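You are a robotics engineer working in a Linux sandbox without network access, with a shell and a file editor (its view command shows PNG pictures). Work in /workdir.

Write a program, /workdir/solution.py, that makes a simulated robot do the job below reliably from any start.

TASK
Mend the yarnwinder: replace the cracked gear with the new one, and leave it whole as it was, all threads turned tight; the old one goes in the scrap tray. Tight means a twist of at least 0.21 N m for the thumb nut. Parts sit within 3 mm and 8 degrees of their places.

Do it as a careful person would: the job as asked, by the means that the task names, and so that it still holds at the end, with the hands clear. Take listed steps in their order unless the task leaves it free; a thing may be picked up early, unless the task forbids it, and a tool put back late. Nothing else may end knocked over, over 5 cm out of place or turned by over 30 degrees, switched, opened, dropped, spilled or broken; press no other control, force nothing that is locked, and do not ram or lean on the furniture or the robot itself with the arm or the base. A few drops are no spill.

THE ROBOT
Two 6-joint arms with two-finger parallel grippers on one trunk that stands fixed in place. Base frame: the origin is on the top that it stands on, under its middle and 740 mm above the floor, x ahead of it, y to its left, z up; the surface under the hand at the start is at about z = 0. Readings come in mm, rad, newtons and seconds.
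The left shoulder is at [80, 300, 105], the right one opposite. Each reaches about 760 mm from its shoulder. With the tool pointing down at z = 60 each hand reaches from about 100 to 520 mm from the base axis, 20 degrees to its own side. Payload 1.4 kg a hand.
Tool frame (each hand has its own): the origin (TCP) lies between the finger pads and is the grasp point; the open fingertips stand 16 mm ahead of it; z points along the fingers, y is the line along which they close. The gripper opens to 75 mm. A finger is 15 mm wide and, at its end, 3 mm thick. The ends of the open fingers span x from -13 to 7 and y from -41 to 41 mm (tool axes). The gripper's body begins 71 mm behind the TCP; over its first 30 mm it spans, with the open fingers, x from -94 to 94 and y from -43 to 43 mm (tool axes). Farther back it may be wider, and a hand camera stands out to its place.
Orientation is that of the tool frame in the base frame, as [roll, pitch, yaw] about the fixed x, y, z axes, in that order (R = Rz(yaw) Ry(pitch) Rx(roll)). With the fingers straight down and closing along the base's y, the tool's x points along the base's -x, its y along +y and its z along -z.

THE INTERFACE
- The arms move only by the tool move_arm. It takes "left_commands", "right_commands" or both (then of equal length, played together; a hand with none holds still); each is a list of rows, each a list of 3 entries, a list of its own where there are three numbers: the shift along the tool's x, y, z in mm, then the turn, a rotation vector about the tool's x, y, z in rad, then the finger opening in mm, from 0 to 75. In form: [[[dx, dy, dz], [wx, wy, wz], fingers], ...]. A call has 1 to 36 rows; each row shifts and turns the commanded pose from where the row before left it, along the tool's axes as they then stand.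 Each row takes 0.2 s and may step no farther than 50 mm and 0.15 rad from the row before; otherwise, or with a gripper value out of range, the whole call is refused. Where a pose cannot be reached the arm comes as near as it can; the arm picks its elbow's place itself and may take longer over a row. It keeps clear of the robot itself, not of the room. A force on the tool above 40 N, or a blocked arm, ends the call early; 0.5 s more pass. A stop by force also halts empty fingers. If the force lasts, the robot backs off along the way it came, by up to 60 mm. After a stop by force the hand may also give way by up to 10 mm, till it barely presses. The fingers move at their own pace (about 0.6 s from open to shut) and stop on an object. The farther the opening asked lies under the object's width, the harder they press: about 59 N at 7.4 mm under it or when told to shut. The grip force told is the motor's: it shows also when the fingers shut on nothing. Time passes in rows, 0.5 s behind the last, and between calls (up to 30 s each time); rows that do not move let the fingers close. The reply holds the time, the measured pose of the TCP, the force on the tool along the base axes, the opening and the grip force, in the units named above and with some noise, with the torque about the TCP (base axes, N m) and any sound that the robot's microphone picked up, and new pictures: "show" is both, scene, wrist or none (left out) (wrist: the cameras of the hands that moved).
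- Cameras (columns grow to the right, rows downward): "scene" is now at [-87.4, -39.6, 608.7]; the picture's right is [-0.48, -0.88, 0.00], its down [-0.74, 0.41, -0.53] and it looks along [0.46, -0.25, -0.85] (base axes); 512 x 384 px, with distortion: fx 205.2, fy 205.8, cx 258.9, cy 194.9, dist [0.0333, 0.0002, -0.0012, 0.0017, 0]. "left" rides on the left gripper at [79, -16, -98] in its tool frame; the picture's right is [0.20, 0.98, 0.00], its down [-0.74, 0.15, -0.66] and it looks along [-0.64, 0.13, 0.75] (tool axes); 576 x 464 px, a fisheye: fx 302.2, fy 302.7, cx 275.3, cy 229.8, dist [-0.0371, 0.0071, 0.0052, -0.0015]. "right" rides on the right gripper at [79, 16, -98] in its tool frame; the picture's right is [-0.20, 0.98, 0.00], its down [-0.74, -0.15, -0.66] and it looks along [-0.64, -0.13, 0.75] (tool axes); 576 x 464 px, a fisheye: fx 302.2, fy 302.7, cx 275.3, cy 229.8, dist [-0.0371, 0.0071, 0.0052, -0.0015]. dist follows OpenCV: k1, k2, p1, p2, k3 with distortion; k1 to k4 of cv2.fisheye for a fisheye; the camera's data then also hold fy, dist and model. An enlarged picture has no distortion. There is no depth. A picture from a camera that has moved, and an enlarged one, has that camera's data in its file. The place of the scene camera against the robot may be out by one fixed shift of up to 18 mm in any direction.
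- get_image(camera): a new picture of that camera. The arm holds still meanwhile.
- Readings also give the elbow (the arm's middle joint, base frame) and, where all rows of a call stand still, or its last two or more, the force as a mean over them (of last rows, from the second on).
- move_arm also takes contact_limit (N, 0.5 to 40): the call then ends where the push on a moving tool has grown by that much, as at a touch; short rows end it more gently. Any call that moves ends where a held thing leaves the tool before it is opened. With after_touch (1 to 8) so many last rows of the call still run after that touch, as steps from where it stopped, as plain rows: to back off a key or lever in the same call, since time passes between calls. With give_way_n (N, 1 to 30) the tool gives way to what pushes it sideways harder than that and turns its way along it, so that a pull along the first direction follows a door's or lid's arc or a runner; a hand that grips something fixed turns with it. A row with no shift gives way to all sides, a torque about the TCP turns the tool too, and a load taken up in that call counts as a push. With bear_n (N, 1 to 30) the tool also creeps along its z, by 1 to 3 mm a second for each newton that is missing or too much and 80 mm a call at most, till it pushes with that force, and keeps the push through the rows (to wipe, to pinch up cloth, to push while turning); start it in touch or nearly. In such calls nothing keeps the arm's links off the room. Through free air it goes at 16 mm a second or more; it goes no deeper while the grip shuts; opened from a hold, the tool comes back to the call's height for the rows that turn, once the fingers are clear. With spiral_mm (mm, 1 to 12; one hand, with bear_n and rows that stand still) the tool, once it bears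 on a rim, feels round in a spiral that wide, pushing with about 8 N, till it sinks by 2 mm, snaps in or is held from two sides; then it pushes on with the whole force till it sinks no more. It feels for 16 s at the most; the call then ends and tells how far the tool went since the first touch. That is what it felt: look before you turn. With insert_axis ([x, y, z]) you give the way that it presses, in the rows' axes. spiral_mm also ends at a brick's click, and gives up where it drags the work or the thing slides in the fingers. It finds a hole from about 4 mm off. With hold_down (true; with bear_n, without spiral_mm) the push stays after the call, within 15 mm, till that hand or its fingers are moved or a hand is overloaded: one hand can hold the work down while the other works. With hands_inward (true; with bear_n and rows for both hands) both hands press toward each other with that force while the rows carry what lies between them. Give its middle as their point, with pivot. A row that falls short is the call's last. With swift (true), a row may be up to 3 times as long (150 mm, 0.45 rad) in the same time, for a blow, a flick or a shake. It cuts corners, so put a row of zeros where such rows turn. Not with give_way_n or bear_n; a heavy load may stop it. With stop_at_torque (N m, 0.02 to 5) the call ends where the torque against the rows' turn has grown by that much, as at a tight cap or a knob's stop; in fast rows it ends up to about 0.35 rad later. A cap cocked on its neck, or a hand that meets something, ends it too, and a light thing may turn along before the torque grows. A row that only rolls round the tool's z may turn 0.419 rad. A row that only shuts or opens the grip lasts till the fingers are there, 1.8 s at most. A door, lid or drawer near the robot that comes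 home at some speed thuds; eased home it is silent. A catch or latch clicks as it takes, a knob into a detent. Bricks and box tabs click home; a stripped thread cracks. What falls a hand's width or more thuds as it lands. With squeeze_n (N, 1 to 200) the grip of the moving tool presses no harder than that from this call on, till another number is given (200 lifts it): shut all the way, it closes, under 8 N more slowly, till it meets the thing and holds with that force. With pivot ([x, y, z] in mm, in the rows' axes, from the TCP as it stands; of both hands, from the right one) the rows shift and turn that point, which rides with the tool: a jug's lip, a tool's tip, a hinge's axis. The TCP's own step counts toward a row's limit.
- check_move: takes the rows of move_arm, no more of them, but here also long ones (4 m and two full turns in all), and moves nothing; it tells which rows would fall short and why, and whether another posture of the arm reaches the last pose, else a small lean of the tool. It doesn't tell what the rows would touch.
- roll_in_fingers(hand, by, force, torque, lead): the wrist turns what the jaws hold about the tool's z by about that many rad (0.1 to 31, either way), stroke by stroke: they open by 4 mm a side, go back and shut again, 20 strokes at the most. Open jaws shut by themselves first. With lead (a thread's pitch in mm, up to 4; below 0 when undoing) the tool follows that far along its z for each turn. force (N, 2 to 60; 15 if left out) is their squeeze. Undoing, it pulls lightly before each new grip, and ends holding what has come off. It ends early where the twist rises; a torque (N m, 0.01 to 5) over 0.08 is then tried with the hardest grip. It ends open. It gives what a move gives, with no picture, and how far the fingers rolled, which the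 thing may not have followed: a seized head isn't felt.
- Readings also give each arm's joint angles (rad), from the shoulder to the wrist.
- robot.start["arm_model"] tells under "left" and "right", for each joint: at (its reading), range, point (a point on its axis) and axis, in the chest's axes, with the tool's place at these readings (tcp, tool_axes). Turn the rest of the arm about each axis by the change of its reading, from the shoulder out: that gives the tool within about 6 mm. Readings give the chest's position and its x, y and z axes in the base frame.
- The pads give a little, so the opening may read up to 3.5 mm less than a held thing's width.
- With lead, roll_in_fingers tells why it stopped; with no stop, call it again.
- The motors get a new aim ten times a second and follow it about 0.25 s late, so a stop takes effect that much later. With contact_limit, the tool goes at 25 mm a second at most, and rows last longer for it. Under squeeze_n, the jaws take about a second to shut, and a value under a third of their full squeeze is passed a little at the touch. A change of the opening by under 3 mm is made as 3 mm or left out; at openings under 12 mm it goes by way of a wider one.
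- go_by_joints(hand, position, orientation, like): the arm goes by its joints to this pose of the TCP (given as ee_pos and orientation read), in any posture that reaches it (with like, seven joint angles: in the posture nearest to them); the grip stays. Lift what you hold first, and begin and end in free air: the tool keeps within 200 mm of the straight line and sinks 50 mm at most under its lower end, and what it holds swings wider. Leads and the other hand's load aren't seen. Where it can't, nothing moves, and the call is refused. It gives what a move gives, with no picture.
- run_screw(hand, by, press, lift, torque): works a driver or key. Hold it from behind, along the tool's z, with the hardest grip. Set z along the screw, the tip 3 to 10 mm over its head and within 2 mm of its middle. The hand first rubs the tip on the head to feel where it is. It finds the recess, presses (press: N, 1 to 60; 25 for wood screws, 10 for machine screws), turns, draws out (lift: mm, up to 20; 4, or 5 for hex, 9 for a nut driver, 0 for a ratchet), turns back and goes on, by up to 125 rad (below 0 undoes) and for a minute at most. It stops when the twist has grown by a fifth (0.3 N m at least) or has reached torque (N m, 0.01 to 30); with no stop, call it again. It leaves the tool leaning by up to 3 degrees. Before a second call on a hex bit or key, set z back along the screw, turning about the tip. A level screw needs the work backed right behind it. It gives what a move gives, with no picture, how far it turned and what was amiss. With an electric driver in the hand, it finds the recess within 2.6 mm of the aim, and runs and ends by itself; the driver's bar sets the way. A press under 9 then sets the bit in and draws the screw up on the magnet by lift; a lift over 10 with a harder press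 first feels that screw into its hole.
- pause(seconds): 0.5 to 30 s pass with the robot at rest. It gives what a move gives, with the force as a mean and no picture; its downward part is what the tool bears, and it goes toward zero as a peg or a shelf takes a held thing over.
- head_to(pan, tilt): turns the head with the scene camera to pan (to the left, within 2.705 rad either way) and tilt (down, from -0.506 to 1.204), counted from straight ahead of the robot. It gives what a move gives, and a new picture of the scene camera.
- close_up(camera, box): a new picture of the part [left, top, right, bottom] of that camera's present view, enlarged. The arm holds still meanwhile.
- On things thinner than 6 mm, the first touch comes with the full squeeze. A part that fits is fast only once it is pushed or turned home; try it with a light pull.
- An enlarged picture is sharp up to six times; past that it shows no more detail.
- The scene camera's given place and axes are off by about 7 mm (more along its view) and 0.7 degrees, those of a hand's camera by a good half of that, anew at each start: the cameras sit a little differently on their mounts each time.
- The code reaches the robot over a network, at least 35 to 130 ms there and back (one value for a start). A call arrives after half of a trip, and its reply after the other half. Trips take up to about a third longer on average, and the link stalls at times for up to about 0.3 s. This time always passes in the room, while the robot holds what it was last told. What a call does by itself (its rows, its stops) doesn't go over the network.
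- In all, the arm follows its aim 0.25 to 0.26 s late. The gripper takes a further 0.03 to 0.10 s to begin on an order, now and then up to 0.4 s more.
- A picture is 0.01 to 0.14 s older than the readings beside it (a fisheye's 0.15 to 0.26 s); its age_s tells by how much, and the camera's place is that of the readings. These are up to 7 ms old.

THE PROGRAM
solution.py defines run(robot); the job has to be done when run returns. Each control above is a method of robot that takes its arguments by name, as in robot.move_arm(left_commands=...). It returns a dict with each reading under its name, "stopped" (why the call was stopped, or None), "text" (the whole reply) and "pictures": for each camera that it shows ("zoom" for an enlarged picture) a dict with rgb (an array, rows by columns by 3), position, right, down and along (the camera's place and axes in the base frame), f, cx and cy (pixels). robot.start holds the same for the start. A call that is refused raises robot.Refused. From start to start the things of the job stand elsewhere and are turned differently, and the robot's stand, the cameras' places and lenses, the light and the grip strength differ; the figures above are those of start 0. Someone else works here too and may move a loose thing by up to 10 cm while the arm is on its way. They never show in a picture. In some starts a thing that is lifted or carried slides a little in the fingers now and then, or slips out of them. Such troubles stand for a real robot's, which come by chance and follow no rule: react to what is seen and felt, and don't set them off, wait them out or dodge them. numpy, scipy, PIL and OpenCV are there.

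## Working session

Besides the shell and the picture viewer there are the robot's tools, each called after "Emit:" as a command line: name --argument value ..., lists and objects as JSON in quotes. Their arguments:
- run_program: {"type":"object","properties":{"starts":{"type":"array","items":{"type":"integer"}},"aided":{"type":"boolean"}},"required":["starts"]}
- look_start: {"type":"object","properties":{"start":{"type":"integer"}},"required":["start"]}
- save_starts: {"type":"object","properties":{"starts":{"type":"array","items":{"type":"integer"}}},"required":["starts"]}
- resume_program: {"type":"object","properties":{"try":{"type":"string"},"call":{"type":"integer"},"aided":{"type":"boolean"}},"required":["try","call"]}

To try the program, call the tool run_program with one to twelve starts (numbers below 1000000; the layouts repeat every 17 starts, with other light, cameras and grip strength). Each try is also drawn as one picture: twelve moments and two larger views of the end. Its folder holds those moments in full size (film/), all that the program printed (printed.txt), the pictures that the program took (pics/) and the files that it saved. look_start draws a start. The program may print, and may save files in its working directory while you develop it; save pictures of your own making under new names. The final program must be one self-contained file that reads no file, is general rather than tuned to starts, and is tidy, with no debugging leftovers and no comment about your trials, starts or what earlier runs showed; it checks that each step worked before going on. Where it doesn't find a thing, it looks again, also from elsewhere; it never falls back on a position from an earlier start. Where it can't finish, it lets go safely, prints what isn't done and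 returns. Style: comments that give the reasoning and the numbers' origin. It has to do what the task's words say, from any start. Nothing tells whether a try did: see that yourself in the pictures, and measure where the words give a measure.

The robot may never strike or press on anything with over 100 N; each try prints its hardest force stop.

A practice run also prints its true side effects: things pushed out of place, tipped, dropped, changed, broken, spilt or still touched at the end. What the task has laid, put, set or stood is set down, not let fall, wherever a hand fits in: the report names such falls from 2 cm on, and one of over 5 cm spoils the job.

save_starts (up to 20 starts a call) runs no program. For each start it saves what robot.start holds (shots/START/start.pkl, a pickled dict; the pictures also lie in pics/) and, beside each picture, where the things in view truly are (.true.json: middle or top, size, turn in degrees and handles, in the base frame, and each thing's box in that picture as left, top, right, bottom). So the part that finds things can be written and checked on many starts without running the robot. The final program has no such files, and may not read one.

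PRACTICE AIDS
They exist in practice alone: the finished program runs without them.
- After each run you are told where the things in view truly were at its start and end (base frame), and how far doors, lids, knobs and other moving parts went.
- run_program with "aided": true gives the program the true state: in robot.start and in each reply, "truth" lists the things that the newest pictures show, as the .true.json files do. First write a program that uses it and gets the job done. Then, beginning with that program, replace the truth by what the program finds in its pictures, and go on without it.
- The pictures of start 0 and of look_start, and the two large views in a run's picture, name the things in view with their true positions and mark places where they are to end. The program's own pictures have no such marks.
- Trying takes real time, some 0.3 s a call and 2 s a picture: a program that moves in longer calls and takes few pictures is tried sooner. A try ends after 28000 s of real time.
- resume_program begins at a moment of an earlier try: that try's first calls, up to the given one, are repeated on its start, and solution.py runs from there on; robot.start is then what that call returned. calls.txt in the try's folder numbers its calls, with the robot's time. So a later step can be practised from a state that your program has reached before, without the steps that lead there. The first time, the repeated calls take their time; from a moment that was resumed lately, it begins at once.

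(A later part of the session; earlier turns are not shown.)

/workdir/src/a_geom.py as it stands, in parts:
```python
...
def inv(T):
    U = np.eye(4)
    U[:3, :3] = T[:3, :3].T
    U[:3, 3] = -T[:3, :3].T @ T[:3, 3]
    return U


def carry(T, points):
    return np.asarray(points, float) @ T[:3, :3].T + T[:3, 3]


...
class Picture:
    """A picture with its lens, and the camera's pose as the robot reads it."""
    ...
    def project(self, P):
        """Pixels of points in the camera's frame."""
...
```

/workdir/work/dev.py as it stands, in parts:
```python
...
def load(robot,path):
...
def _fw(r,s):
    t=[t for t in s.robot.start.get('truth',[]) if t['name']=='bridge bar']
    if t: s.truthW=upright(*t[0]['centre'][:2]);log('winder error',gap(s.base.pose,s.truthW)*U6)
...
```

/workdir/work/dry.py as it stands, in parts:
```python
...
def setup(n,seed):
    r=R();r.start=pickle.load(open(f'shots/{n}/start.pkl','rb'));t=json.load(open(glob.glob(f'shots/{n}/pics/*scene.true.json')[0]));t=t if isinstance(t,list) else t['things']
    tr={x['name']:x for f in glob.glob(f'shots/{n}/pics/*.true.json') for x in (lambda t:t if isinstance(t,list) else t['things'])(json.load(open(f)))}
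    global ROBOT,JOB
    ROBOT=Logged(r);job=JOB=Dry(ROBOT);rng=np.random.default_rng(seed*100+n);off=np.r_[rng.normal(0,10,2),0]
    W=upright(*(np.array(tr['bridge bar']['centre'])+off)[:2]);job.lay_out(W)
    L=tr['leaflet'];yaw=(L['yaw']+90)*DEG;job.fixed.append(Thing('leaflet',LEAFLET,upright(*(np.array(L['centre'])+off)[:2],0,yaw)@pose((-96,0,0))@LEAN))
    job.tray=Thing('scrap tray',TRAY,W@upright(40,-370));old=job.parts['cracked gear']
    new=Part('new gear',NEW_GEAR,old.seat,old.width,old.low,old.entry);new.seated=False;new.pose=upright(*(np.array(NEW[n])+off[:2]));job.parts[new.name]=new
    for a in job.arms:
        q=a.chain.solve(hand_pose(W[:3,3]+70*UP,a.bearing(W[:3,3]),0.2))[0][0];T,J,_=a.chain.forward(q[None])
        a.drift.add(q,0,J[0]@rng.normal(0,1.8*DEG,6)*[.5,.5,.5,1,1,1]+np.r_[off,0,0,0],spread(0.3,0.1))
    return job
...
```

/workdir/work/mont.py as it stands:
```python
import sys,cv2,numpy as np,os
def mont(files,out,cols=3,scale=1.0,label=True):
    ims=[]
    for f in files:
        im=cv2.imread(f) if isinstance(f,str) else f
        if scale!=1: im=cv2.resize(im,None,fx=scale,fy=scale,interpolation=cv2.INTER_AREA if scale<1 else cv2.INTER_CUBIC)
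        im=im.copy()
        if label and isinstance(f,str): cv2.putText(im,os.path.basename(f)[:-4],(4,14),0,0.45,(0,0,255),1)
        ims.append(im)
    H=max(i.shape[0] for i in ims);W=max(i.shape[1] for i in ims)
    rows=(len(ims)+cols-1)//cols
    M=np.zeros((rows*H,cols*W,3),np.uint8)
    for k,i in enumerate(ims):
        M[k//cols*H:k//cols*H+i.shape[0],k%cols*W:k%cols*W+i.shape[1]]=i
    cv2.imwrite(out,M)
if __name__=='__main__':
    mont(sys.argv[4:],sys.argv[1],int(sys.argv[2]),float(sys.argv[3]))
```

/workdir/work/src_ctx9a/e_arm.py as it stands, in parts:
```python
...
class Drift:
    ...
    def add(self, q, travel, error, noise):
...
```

View /workdir/work/a.png

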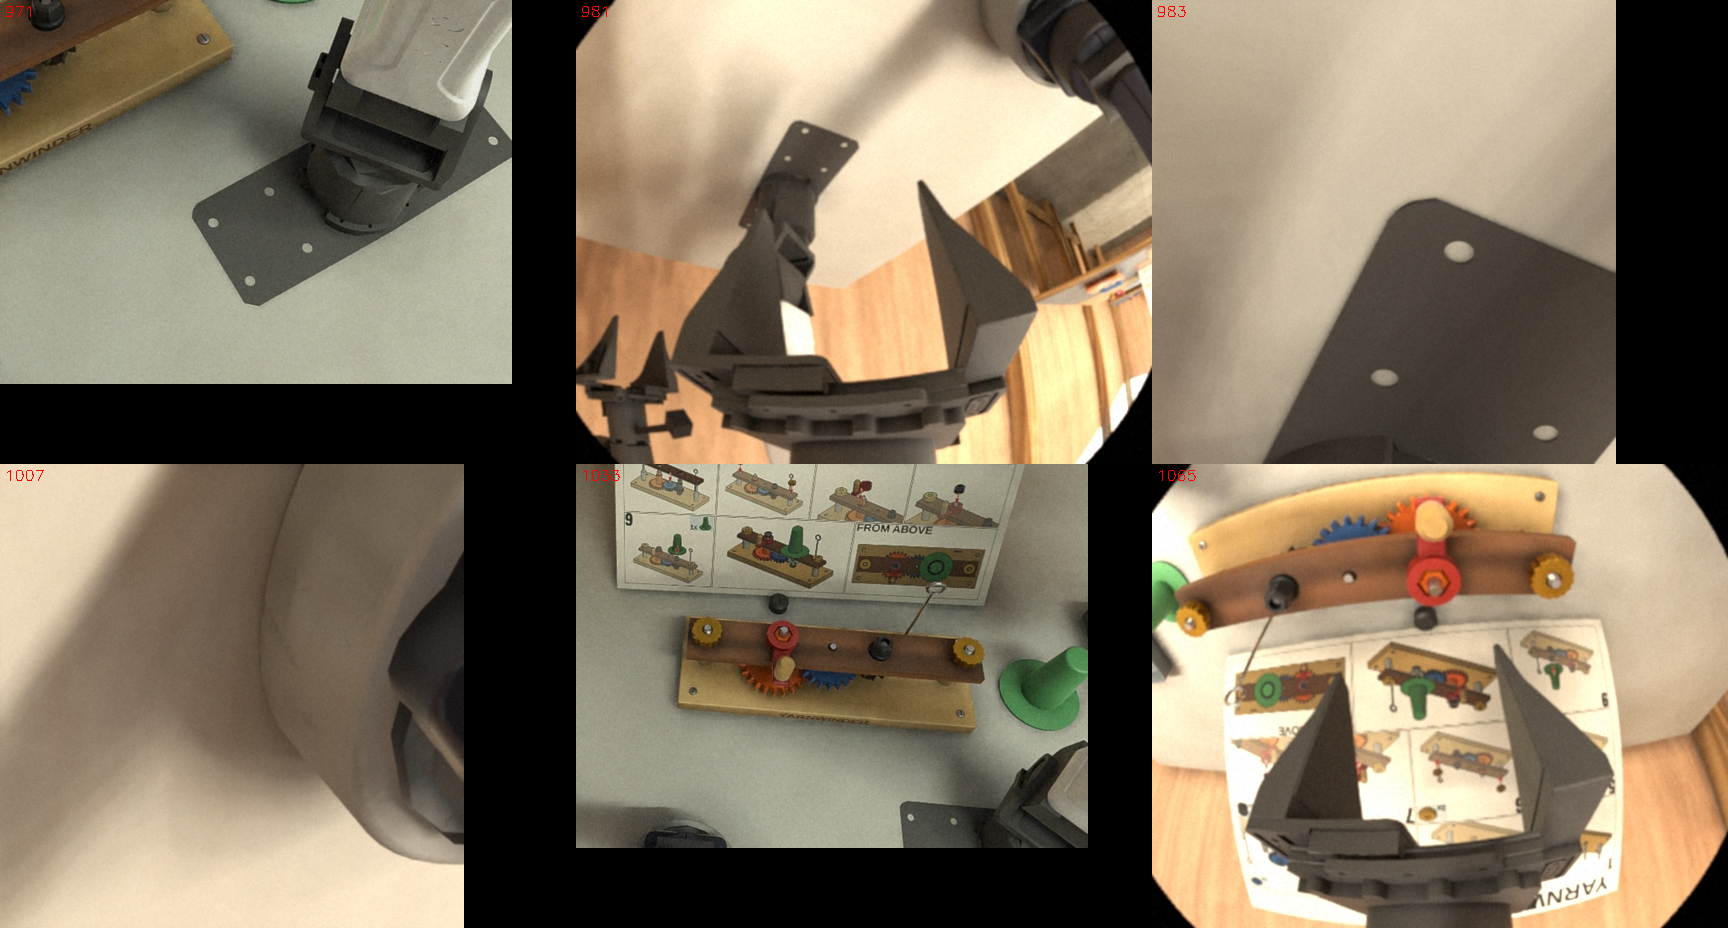

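```bash
cd /workdir; cat > /tmp/t.py <<'EOF'
import sys,os,glob,json;sys.path.insert(0,'/workdir/work');os.chdir('/workdir/work')
from vis import *
ims=[];seen=set()
for f in sorted(glob.glob('/workdir/runs/039_start61/pics/*_scene.json')):
    d=json.load(open(f));key=tuple(np.round(d['along'],1))
    if key in seen: continue
    seen.add(key);im=cv2.imread(f[:-4]+'png');p=Picture({**d,'rgb':im[...,::-1]});im=cv2.resize(im,None,fx=1.5,fy=1.5)
    for x in range(-100,901,100):
        for y in range(-900,901,100):
            P=carry(inv(p.read),np.array([x,y,0.]))
            if P[2]>100:
                u=(p.project(P)*1.5).astype(int)
                if abs(u).max()<2000:
                    cv2.circle(im,tuple(map(int,u)),2,(0,0,255),-1)
                    if x%300==0 and y%300==0: cv2.putText(im,'%d,%d'%(x,y),tuple(map(int,u)),0,0.4,(255,0,0),1)
    ims.append(im)
ims=ims[:4]
cv2.imwrite('a.png',np.vstack([np.hstack(ims[:2]),np.hstack(ims[2:4])]))
EOF
python3 /tmp/t.py
```

```text
(no output)
```

View /workdir/work/a.png

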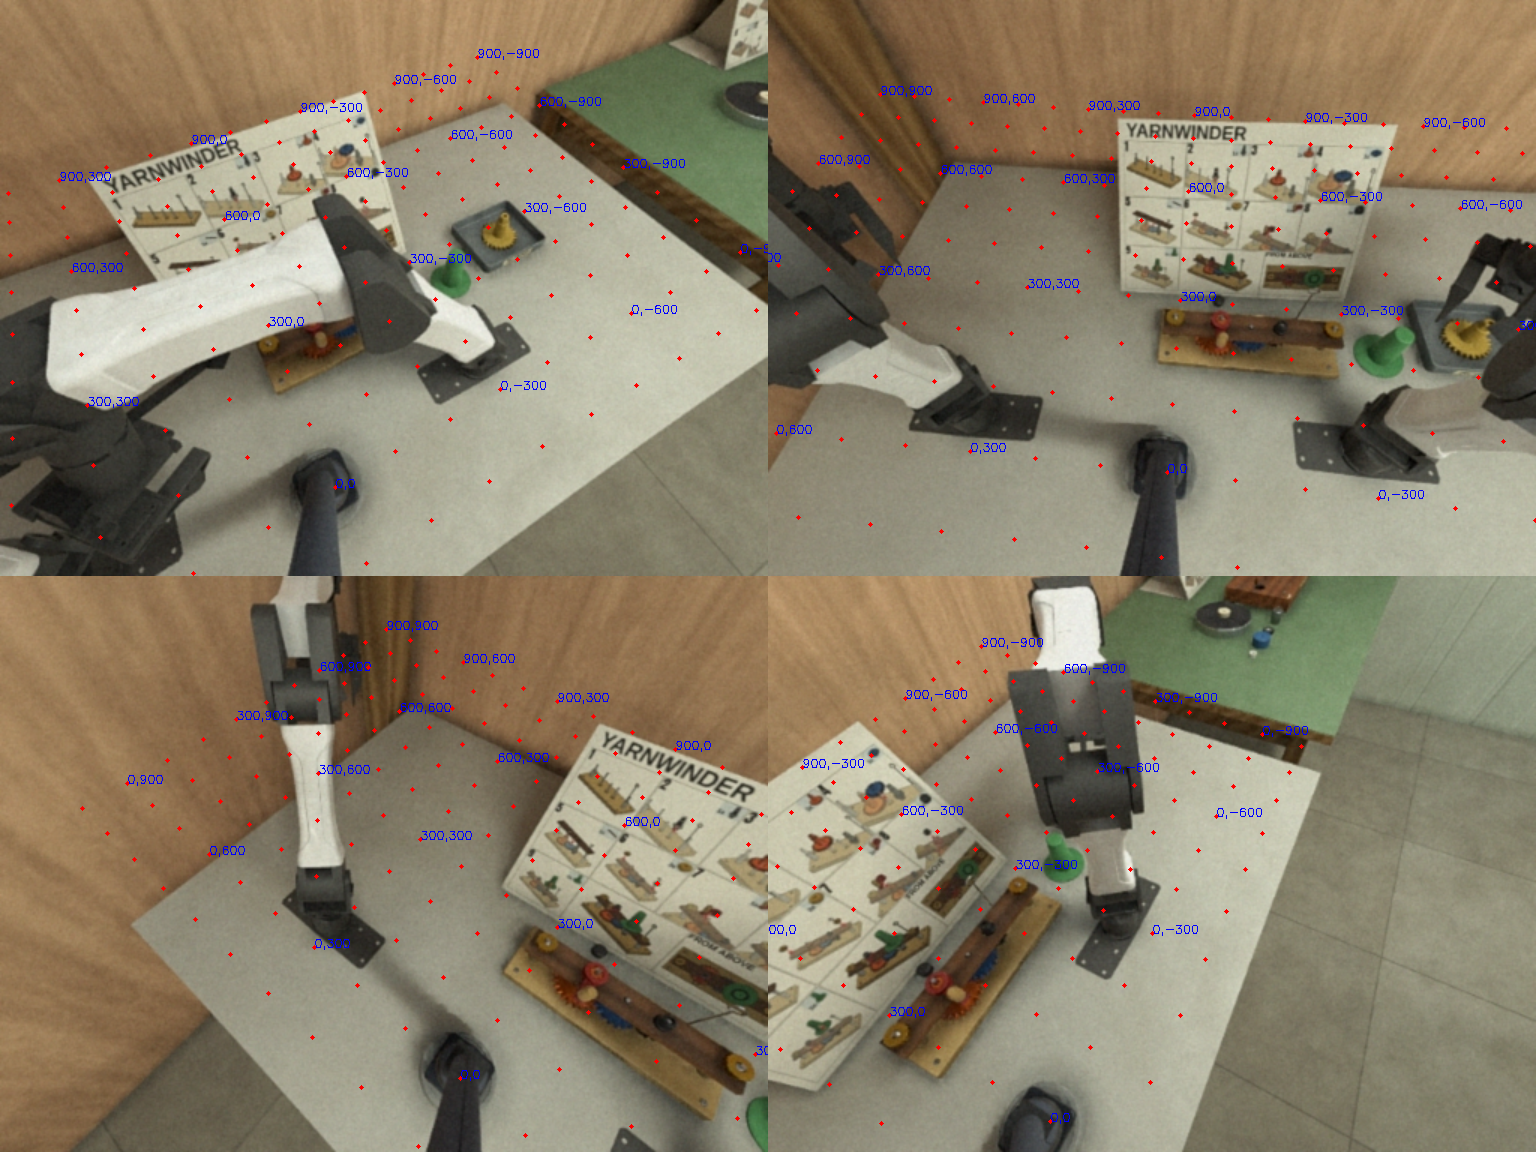

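```bash
cd /workdir; cat > /tmp/t.py <<'EOF'
import sys,os,glob,json;sys.path.insert(0,'/workdir/work');os.chdir('/workdir/work')
from vis import *
ims=[]
for n in (12,5,7,3,11,8):
    f=glob.glob('/workdir/shots/%d/pics/*_scene.json'%n)[0]
    t=json.load(open(f[:-4]+'true.json'));t=t if isinstance(t,list) else t['things'];W=[x['centre'] for x in t if x['name']=='bridge bar'][0]
    d=json.load(open(f));im=cv2.imread(f[:-4]+'png');p=Picture({**d,'rgb':im[...,::-1]})
    c=np.array([(420,700),(420,-670),(-390,-670),(-390,700),(420,700)])+W[:2]
    for a,b in zip(c,c[1:]):
        for s in np.linspace(0,1,40):
            P=carry(inv(p.read),np.r_[a+s*(b-a),0])
            if P[2]>100:
                u=p.project(P).astype(int)
                if abs(u).max()<2000: cv2.circle(im,tuple(map(int,u)),1,(0,0,255),-1)
    cv2.putText(im,'%d %s'%(n,W[:2]),(4,16),0,0.5,(0,0,255),1);ims.append(im)
cv2.imwrite('a.png',np.vstack([np.hstack(ims[:3]),np.hstack(ims[3:6])]))
EOF
python3 /tmp/t.py
```

```text
(no output)
```

View /workdir/work/a.png

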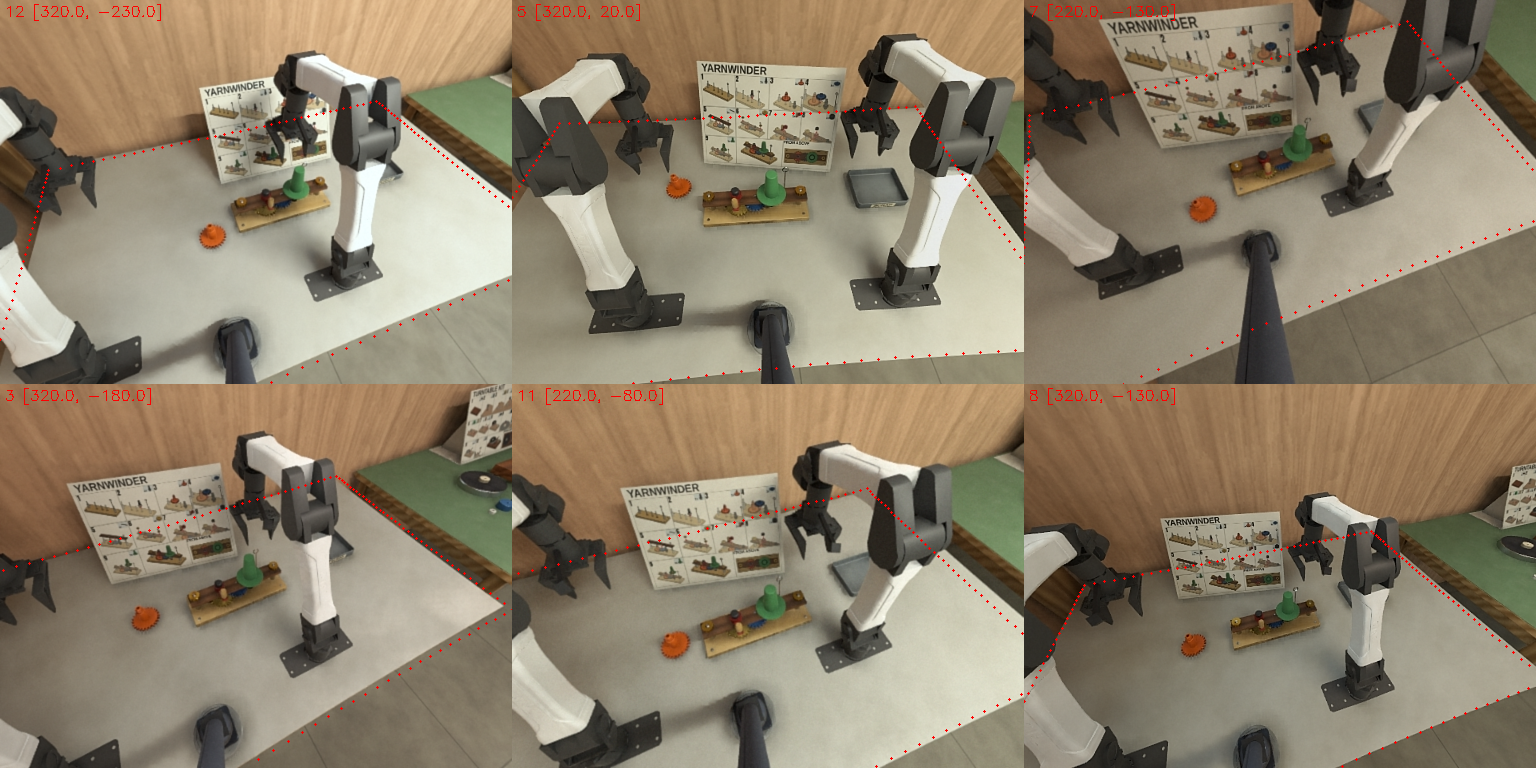

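```bash
cd /workdir; wc -l src/*.py; cat work/build.sh
```

```text
   169 src/a_geom.py
   236 src/b_shape.py
   101 src/c_fit.py
    84 src/d_parts.py
   276 src/e_arm.py
   214 src/f_find.py
    99 src/f_plan.py
   358 src/g_bench.py
   382 src/h_move.py
   422 src/i_mend.py
  2341 total
#!/bin/bash
cd /workdir; cat src/*.py "$@" > solution.py; python3 -c "compile(open('solution.py').read(),'solution.py','exec')"
```

```bash
cd /workdir; cat src/a_geom.py src/b_shape.py
```

```text
from contextlib import suppress
from functools import cached_property

import cv2
import numpy as np
from scipy.linalg import cho_factor, cho_solve
from scipy.ndimage import gaussian_filter1d
from scipy.sparse.csgraph import dijkstra
from scipy.spatial import ConvexHull
from scipy.spatial.transform import Rotation

# Lengths are in mm, angles in rad; a pose is a 4 x 4 matrix.
DEG = np.pi / 180
UP = np.array([0.0, 0.0, 1.0])


def pose(p=(0, 0, 0), turn=(0, 0, 0)):
    """The pose at p, turned by a rotation vector."""
    T = np.eye(4)
    T[:3, :3] = cv2.Rodrigues(np.array(turn, float))[0]
    T[:3, 3] = p
    return T


def upright(x=0.0, y=0.0, z=0.0, yaw=0.0):
    return pose((x, y, z), (0, 0, yaw))


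def inv(T):
    U = np.eye(4)
    U[:3, :3] = T[:3, :3].T
    U[:3, 3] = -T[:3, :3].T @ T[:3, 3]
    return U


def carry(T, points):
    return np.asarray(points, float) @ T[:3, :3].T + T[:3, 3]


def rotvec(R):
    return Rotation.from_matrix(R[:3, :3]).as_rotvec()


def nudged(T, step):
    """T shifted by step[:3] and turned about its own origin by step[3:], both in the outer frame."""
    U = pose(T[:3, 3] + step[:3], step[3:6])
    U[:3, :3] = U[:3, :3] @ T[:3, :3]
    return U


def gap(A, B):
    """The step that nudges B into A."""
    return np.r_[A[:3, 3] - B[:3, 3], rotvec(A[:3, :3] @ B[:3, :3].T)]


def raised(T, height):
    return pose((0, 0, height)) @ T


def poses_of(steps):
    T = np.tile(np.eye(4), (len(steps), 1, 1))
    T[:, :3, :3], T[:, :3, 3] = Rotation.from_rotvec(steps[:, 3:]).as_matrix(), steps[:, :3]
    return T


def nudged_all(poses, steps):
    """As nudged, for many poses, many steps or both."""
    moves = poses_of(np.atleast_2d(steps))
    T = moves @ poses
    T[:, :3, 3] = poses[..., :3, 3] + moves[:, :3, 3]
    return T


def unit(v):
    return v / np.maximum(np.linalg.norm(v, axis=-1, keepdims=True), 1e-9)


def wrap(angle, period=2 * np.pi):
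    return (angle + period / 2) % period - period / 2


def yaw_of(T):
    return np.arctan2(T[1, 0] - T[0, 1], T[0, 0] + T[1, 1])


def tilt_of(T):
    return np.arccos(np.clip(T[2, 2], -1, 1))


def level(T, z=0.0):
    """The upright pose at height z that lies under T."""
    return upright(*T[:2, 3], z, yaw_of(T))


class Picture:
    """A picture with its lens, and the camera's pose as the robot reads it."""

    def __init__(self, data):
        self.rgb = np.asarray(data["rgb"], np.float32)
        self.size = np.array(self.rgb.shape[1::-1])
        self.f = np.array([data["f"], data.get("fy", data["f"])])
        self.centre = np.array([data["cx"], data["cy"]])
        self.model = data.get("model")
        self.dist = np.array(data.get("dist", np.zeros(5)), float)
        u, _, v = np.linalg.svd(np.array([data["right"], data["down"], data["along"]], float).T)
        self.read = pose(data["position"])
        self.read[:3, :3] = u @ v
        self.blurred = {}

    def project(self, P):
        """Pixels of points in the camera's frame."""
        k = self.dist
        if self.model == "fisheye":
            r = np.maximum(np.hypot(P[..., 0], P[..., 1]), 1e-9)
            a = np.minimum(np.arctan2(r, P[..., 2]), 1.3)
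            a2 = a * a
            xy = P[..., :2] * (a * (1 + a2 * (k[0] + a2 * (k[1] + a2 * (k[2] + a2 * k[3])))) / r)[..., None]
        else:
            xy = P[..., :2] / np.maximum(P[..., 2:], 1e-3)
            if self.model:
                x, y = xy[..., 0], xy[..., 1]
                r2 = x * x + y * y
                g = 1 + r2 * (k[0] + r2 * (k[1] + r2 * k[4]))
                xy = np.stack([x * g + 2 * k[2] * x * y + k[3] * (r2 + 2 * x * x),
                               y * g + k[2] * (r2 + 2 * y * y) + 2 * k[3] * x * y], -1)
        return xy * self.f + self.centre

    def rays(self, pixels):
        """Unit rays in the camera's frame."""
        xy = ((np.asarray(pixels, float) - self.centre) / self.f).reshape(-1, 1, 2)
        if self.model == "fisheye":
            xy = cv2.fisheye.undistortPoints(xy, np.eye(3), self.dist)
        elif self.model:
            xy = cv2.undistortPoints(xy, np.eye(3), self.dist)
        return unit(np.c_[xy.reshape(-1, 2), np.ones(len(xy))])

    def shows(self, P, margin=4):
        """Which points lie in the picture; a fisheye's is black beyond 62 degrees."""
        px = self.project(P)
        inside = ((px > margin) & (px < self.size - 1 - margin)).all(-1)
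        return inside & (unit(P)[..., 2] > np.cos(60 * DEG))

    def box_round(self, P, margin, least, most):
        """A square in the picture round these points, from least to most pixels out from its middle."""
        px = np.clip(self.project(P), 0, self.size)
        half = np.clip(np.ptp(px, axis=0).max() / 2 + margin, least, most)
        middle = np.clip((px.min(0) + px.max(0)) / 2, half, self.size - half)
        return [*(middle - half), *(middle + half)]

    def at(self, pixels, image=None):
        pixels = np.asarray(pixels, np.float32)
        flat = pixels.reshape(len(pixels), -1, 2)
        out = cv2.remap(self.rgb if image is None else image, flat, None, cv2.INTER_LINEAR,
                        borderMode=cv2.BORDER_REPLICATE)
        return out.reshape(pixels.shape[:-1] + (-1,))

    def darkness(self, T):
        """By how much (log brightness) a spot 5 mm wide at T, in the camera's frame, is darker than a ring 14 mm wide."""
        angle, radius = np.meshgrid(np.arange(0, 360, 10) * DEG, [0.7, 1.5, 2.3, 6.3, 7, 7.7])
        points = np.stack([radius * np.cos(angle), radius * np.sin(angle), 0 * radius], -1)
        grey = self.at(self.project(carry(T, points)), cv2.GaussianBlur(np.log(self.rgb.mean(2) + DARK), (0, 0), 1.2))
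        return np.percentile(grey[3:], 25) - grey[:3].mean()

    def slopes(self, blur):
        """Slopes of the blurred log colour, along the rows and down the columns."""
        if blur not in self.blurred:
            image = cv2.GaussianBlur(np.log(self.rgb + DARK), (0, 0), blur)
            self.blurred[blur] = np.gradient(image, axis=1), np.gradient(image, axis=0)
        return self.blurred[blur]


# ---------------------------------------------------------------- shapes

# Typical RGB of each material. Only their ratios are used, so light and colour cast drop out.
COLOURS = {
    "table": (160, 156, 140), "beech": (172, 138, 76), "walnut": (105, 68, 44), "steel": (135, 128, 115),
    "brass": (150, 105, 22), "red": (135, 36, 30), "knob": (170, 135, 78), "green": (66, 130, 70),
    "blue": (38, 72, 112), "black": (52, 50, 46), "ochre": (135, 108, 36), "orange": (180, 72, 18),
    "slate": (75, 77, 73), "finger": (48, 46, 42), "bore": (60, 44, 32),
}
MATERIALS = list(COLOURS)
# Log colour as two hue axes and brightness; shading changes brightness, so that counts less.
HUE_AXES = np.array([[0.707, -0.707, 0], [0.408, 0.408, -0.816], [0.2, 0.2, 0.2]])
DARK = 12.0  # added before the logarithm, to keep the grain of dark pixels down
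TONES = np.log(np.array([COLOURS[m] for m in MATERIALS]) + DARK) @ HUE_AXES.T


def turned(profile, x=0.0, y=0.0, sides=32, phase=0.0):
    """Corners of a convex lathe shape with the profile [(radius, z), ...]."""
    a = phase + np.arange(sides) * 2 * np.pi / sides
    return np.vstack([np.c_[x + r * np.cos(a), y + r * np.sin(a), np.full(sides, z)] for r, z in profile])


def block(x0, x1, y0, y1, z0, z1, bevel=0.0):
    """Corners of a box with bevelled edges."""
    out = []
    for sx, sy, sz in np.ndindex(2, 2, 2):
        corner = np.array([(x0, x1)[sx], (y0, y1)[sy], (z0, z1)[sz]], float)
        inward = bevel * (1 - 2 * np.array([sx, sy, sz]))
        out += [corner + inward * keep for keep in 1 - np.eye(3)]
    return np.array(out)


def teeth(count, sections, phase=0.0):
    """One convex piece a tooth, from its corners (radius, half width, z)."""
    one = [(r, side * w, z) for r, w, z in sections for side in (1, -1)]
    return [carry(upright(yaw=phase + 2 * np.pi * i / count), one) for i in range(count)]


def skin(corners, spacing):
    """Points all over a convex piece, about `spacing` apart."""
    hull = ConvexHull(corners)
    points = [hull.points[hull.vertices]]
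    for a, b, c in hull.points[hull.simplices]:
        n = int(2 * np.ptp([a, b, c], axis=0).max() / spacing) + 1
        i, j = np.triu_indices(n + 1)
        points.append(a + np.outer(i, b - a) / n + np.outer(n - j, c - a) / n)
    points = np.vstack(points)
    return points[np.unique(np.round(points / spacing), axis=0, return_index=True)[1]]


def solid(corners):
    """The upright cylinder or the box round a piece: middle, half sizes and rounding of the corners."""
    middle, half = (corners.max(0) + corners.min(0)) / 2, np.ptp(corners, axis=0) / 2
    radius = np.hypot(*(corners - middle)[:, :2].T).max()
    if radius < 1.16 * half[:2].min():
        return middle, np.array([0, 0, half[2]]), radius
    return middle, half, 0.0


class Shape:
    """A rigid thing made of convex pieces, with sample points along its edges.

    pieces: [(corners, material, trust)]; trust weighs the piece's edges, 0 lets it only hide things.
    bores: [(x, y, radius)], upright holes through a flat shape.
    bulk: coarser pieces to keep clear of, where the true ones are many.
    plain: the share of its outline that has to show in a picture for the thing to count as seen.
    """

    def __init__(self, pieces, bores=(), bulk=None, spacing=2.0, plain=0.6):
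        self.plain = plain
        self.bulk = bulk or [piece[0] for piece in pieces]
        self.solids = [solid(corners) for corners in self.bulk]
        self.planes, self.material, balls, rows = [], [], [], []
        for corners, material, trust in pieces:
            hull = ConvexHull(corners)
            self.planes.append(np.unique(hull.equations.round(5), axis=0))
            self.material.append(MATERIALS.index(material))
            middle = (corners.max(0) + corners.min(0)) / 2
            balls.append(np.r_[middle, np.linalg.norm(corners - middle, axis=1).max()])
            if trust:
                rows += self._edge_rows(hull, spacing, trust)
        self.corners = np.vstack([piece[0] for piece in pieces])
        self.balls, self.bores, self.height = np.array(balls), bores, self.corners[:, 2].max()
        for x, y, radius in bores:
            for a in np.linspace(0, 2 * np.pi, int(4 * np.pi * radius / spacing), endpoint=False):
                c, s = np.cos(a), np.sin(a)
                rows += [[x + radius * c, y + radius * s, z, -s, c, 0, *UP, *-UP, 1, 0.5] for z in (0, self.height)]
        rows = np.array(rows).reshape(-1, 14)
        self.point, self.tangent, self.face_a, self.face_b = np.split(rows[:, :12], 4, axis=1)
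        self.sharp, self.trust = rows[:, 12] > 0, rows[:, 13]

    @staticmethod
    def _edge_rows(hull, spacing, trust):
        rows, normal = [], hull.equations[:, :3]
        for i, (corners, neighbours) in enumerate(zip(hull.simplices, hull.neighbors)):
            for k, j in enumerate(neighbours):
                bend = normal[i] @ normal[j]
                if j < i or bend > 0.99999:
                    continue
                a, b = hull.points[np.delete(corners, k)]
                length = np.linalg.norm(b - a)
                n = max(1, round(length / spacing))
                weight = trust * min(1.0, length / n / spacing)
                rows += [[*(a + (b - a) * (m + 0.5) / n), *((b - a) / length), *normal[i], *normal[j],
                          bend < 0.8, weight] for m in range(n)]
        return rows

    @cached_property
    def skin(self):
        return np.vstack([skin(corners, 8.0) for corners in self.bulk])

    @cached_property
    def footprint(self):
        """Points of the shape's shadow from above, 3 mm over its foot."""
        points = np.c_[self.skin[:, :2], np.full(len(self.skin), 3)]
        return points[np.unique(np.round(points / 18), axis=0, return_index=True)[1]]

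    def distance(self, points):
        """Signed distance of points (..., 3) from the bulk."""
        nearest = np.full(points.shape[:-1], np.inf)
        for middle, half, rounding in self.solids:
            x, y, z = np.moveaxis(np.abs(points - middle) - half, -1, 0)
            side = np.hypot(np.maximum(x, 0), np.maximum(y, 0)) + np.minimum(np.maximum(x, y), 0) - rounding
            distance = np.hypot(np.maximum(side, 0), np.maximum(z, 0)) + np.minimum(np.maximum(side, z), 0)
            nearest = np.minimum(nearest, distance)
        return nearest

    def cast(self, origin, rays):
        """Distance to the first piece along each ray (inf for none), and its material."""
        depth, material = np.full(len(rays), np.inf), np.zeros(len(rays), int)
        to = self.balls[:, :3] - origin
        near = (to * to).sum(1) - (rays @ to.T) ** 2 < self.balls[:, 3] ** 2
        for k in np.flatnonzero(near.any(0)):
            i, planes = np.flatnonzero(near[:, k]), self.planes[k]
            slope = rays[i] @ planes[:, :3].T
            t = -(planes[:, :3] @ origin + planes[:, 3]) / np.where(slope == 0, 1e-12, slope)
            enter, leave = np.where(slope < 0, t, -np.inf).max(1), np.where(slope < 0, np.inf, t).min(1)
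            hit = (enter < leave) & (enter > 0) & (enter < depth[i])
            depth[i[hit]], material[i[hit]] = enter[hit], self.material[k]
        for x, y, radius in self.bores:
            t = (np.array([[self.height], [0]]) - origin[2]) / np.minimum(rays[:, 2], -1e-6)
            enters, leaves = np.linalg.norm(origin[:2] - (x, y) + t[..., None] * rays[:, :2], axis=2) < radius + 0.1
            depth[enters], material[enters] = np.where(leaves, np.inf, t[1])[enters], MATERIALS.index("bore")
        return depth, material


def cast(things, rays):
    """Casts rays from the camera at things, a list of (shape, pose in the camera's frame).

    Gives depth, material and the index of the thing hit; whatever is not modelled counts as table.
    """
    depth, material, owner = np.full(len(rays), np.inf), np.zeros(len(rays), int), np.full(len(rays), -1)
    for k, (shape, T) in enumerate(things):
        d, m = shape.cast(inv(T)[:3, 3], rays @ T[:3, :3])
        closer = d < depth
        depth[closer], material[closer], owner[closer] = d[closer], m[closer], k
    return depth, material, owner


class Outline:
    """The edges that a picture should show of things[k], with the change of colour across each."""

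    def __init__(self, picture, things, k, creases=True, most=700):
        shape, T = things[k]
        self.picture = picture
        sight = shape.point - inv(T)[:3, 3]
        a, b = (sight * shape.face_a).sum(1) < 0, (sight * shape.face_b).sum(1) < 0
        i = np.flatnonzero((a != b) | (a & b & shape.sharp & creases))
        i = i[picture.shows(carry(T, shape.point[i]))]
        thinning = max(1.0, len(i) / most)
        i = i[np.arange(0, len(i) - 0.5, thinning).astype(int)]
        P, tangent = carry(T, shape.point[i]), shape.tangent[i] @ T[:3, :3].T
        across = np.cross(unit(P), tangent)
        foreshortening = np.linalg.norm(across, axis=1)
        across = unit(across)
        # Rays 0.8 mm to either side of an edge tell what meets there.
        rays = unit(np.vstack([P, P - 0.8 * across, P + 0.8 * across]))
        depth, material, owner = (found.reshape(3, -1) for found in cast(things, rays))
        depth -= np.linalg.norm(P, axis=1)
        change = TONES[material[2]] - TONES[material[1]]
        coloured = np.linalg.norm(change, axis=1) > 0.15
        seen = (depth[0] > -0.7) & ((depth > -8) | (owner == k)).all(0) & (foreshortening > 0.3) & (coloured | creases)
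        self.point, self.across = shape.point[i][seen], across[seen] @ T[:3, :3]
        self.outward = np.where(depth[2] > depth[1], 1.0, -1.0)[seen]
        self.change, self.coloured = unit(change[seen]), coloured[seen]
        self.weight = (thinning * shape.trust[i] * foreshortening * np.where(coloured, 1.0, 0.3))[seen]

    def pixels(self, T):
        """Each edge point's pixel, its unit normal there, and the pixels per mm across it."""
        px = self.picture.project(carry(T, self.point))
        step = self.picture.project(carry(T, self.point + 0.1 * self.across)) - px
        return px, unit(step), np.linalg.norm(step, axis=1) * 10

    def response(self, slope):
        """How well slopes of log colour (edge, ..., 3) agree with the expected edges."""
        slope = slope @ HUE_AXES.T
        shape = (-1,) + (1,) * (slope.ndim - 2)
        along = (slope * self.change.reshape(shape + (3,))).sum(-1)
        return np.where(self.coloured.reshape(shape), along, np.abs(slope[..., 2]))

    def shift(self, T, U):
        """How many pixels each edge moves across itself when the thing goes from T to U."""
        px, normal, _ = self.pixels(T)
        return ((self.picture.project(carry(U, self.point)) - px) * normal).sum(1)

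    def agreement(self, poses, blur, T):
        """For many poses of the thing near T at once: the summed edge strength under the outline."""
        normal = self.pixels(T)[1]
        P = np.einsum("kij,nj->nki", poses[:, :3, :3], self.point) + poses[:, :3, 3]
        px = self.picture.project(P)
        du, dv = (self.picture.at(px, image) for image in self.picture.slopes(blur))
        r = self.response(du * normal[:, None, :1] + dv * normal[:, None, 1:])
        return self.weight @ (np.tanh(r * blur / 0.12) * self.picture.shows(P))

    def match(self, T, reach):
        """Searches reach pixels to both sides of each edge; keeps where the best edge lies."""
        px, normal, self.scale = self.pixels(T)
        s = np.arange(-int(reach) - 3, int(reach) + 4)
        line = px[:, None] + s[:, None] * normal[:, None]
        side = normal[:, None, ::-1] * (1, -1)
        profile = sum(self.picture.at(line + k * side) for k in (-1, 0, 1)) / 3
        slope = gaussian_filter1d(profile, 0.9, axis=1, order=1, mode="nearest")
        r = self.response(slope / (gaussian_filter1d(profile, 4, axis=1, mode="nearest") + DARK))
        peak = (r[:, 1:-1] >= r[:, :-2]) & (r[:, 1:-1] > r[:, 2:]) & (np.abs(s[1:-1]) <= reach + 0.5)
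        j = 1 + (peak * np.maximum(r[:, 1:-1], 0) * np.exp(-0.5 * (s[1:-1] / (0.7 * reach)) ** 2)).argmax(1)
        n = np.arange(len(j))
        low, top, high = r[n, j - 1], r[n, j], r[n, j + 1]
        self.found = peak[n, j - 1] & (top > np.where(self.coloured, 0.025, 0.012))
        shift = s[j] + np.clip(0.5 * (low - high) / np.minimum(low - 2 * top + high, -1e-9), -1, 1)
        self.normal, self.target = normal, px + shift[:, None] * normal

    def misfit(self, T):
        """Distance in pixels from each edge point to the edge that match found for it."""
        return ((self.picture.project(carry(T, self.point)) - self.target) * self.normal).sum(1)
```

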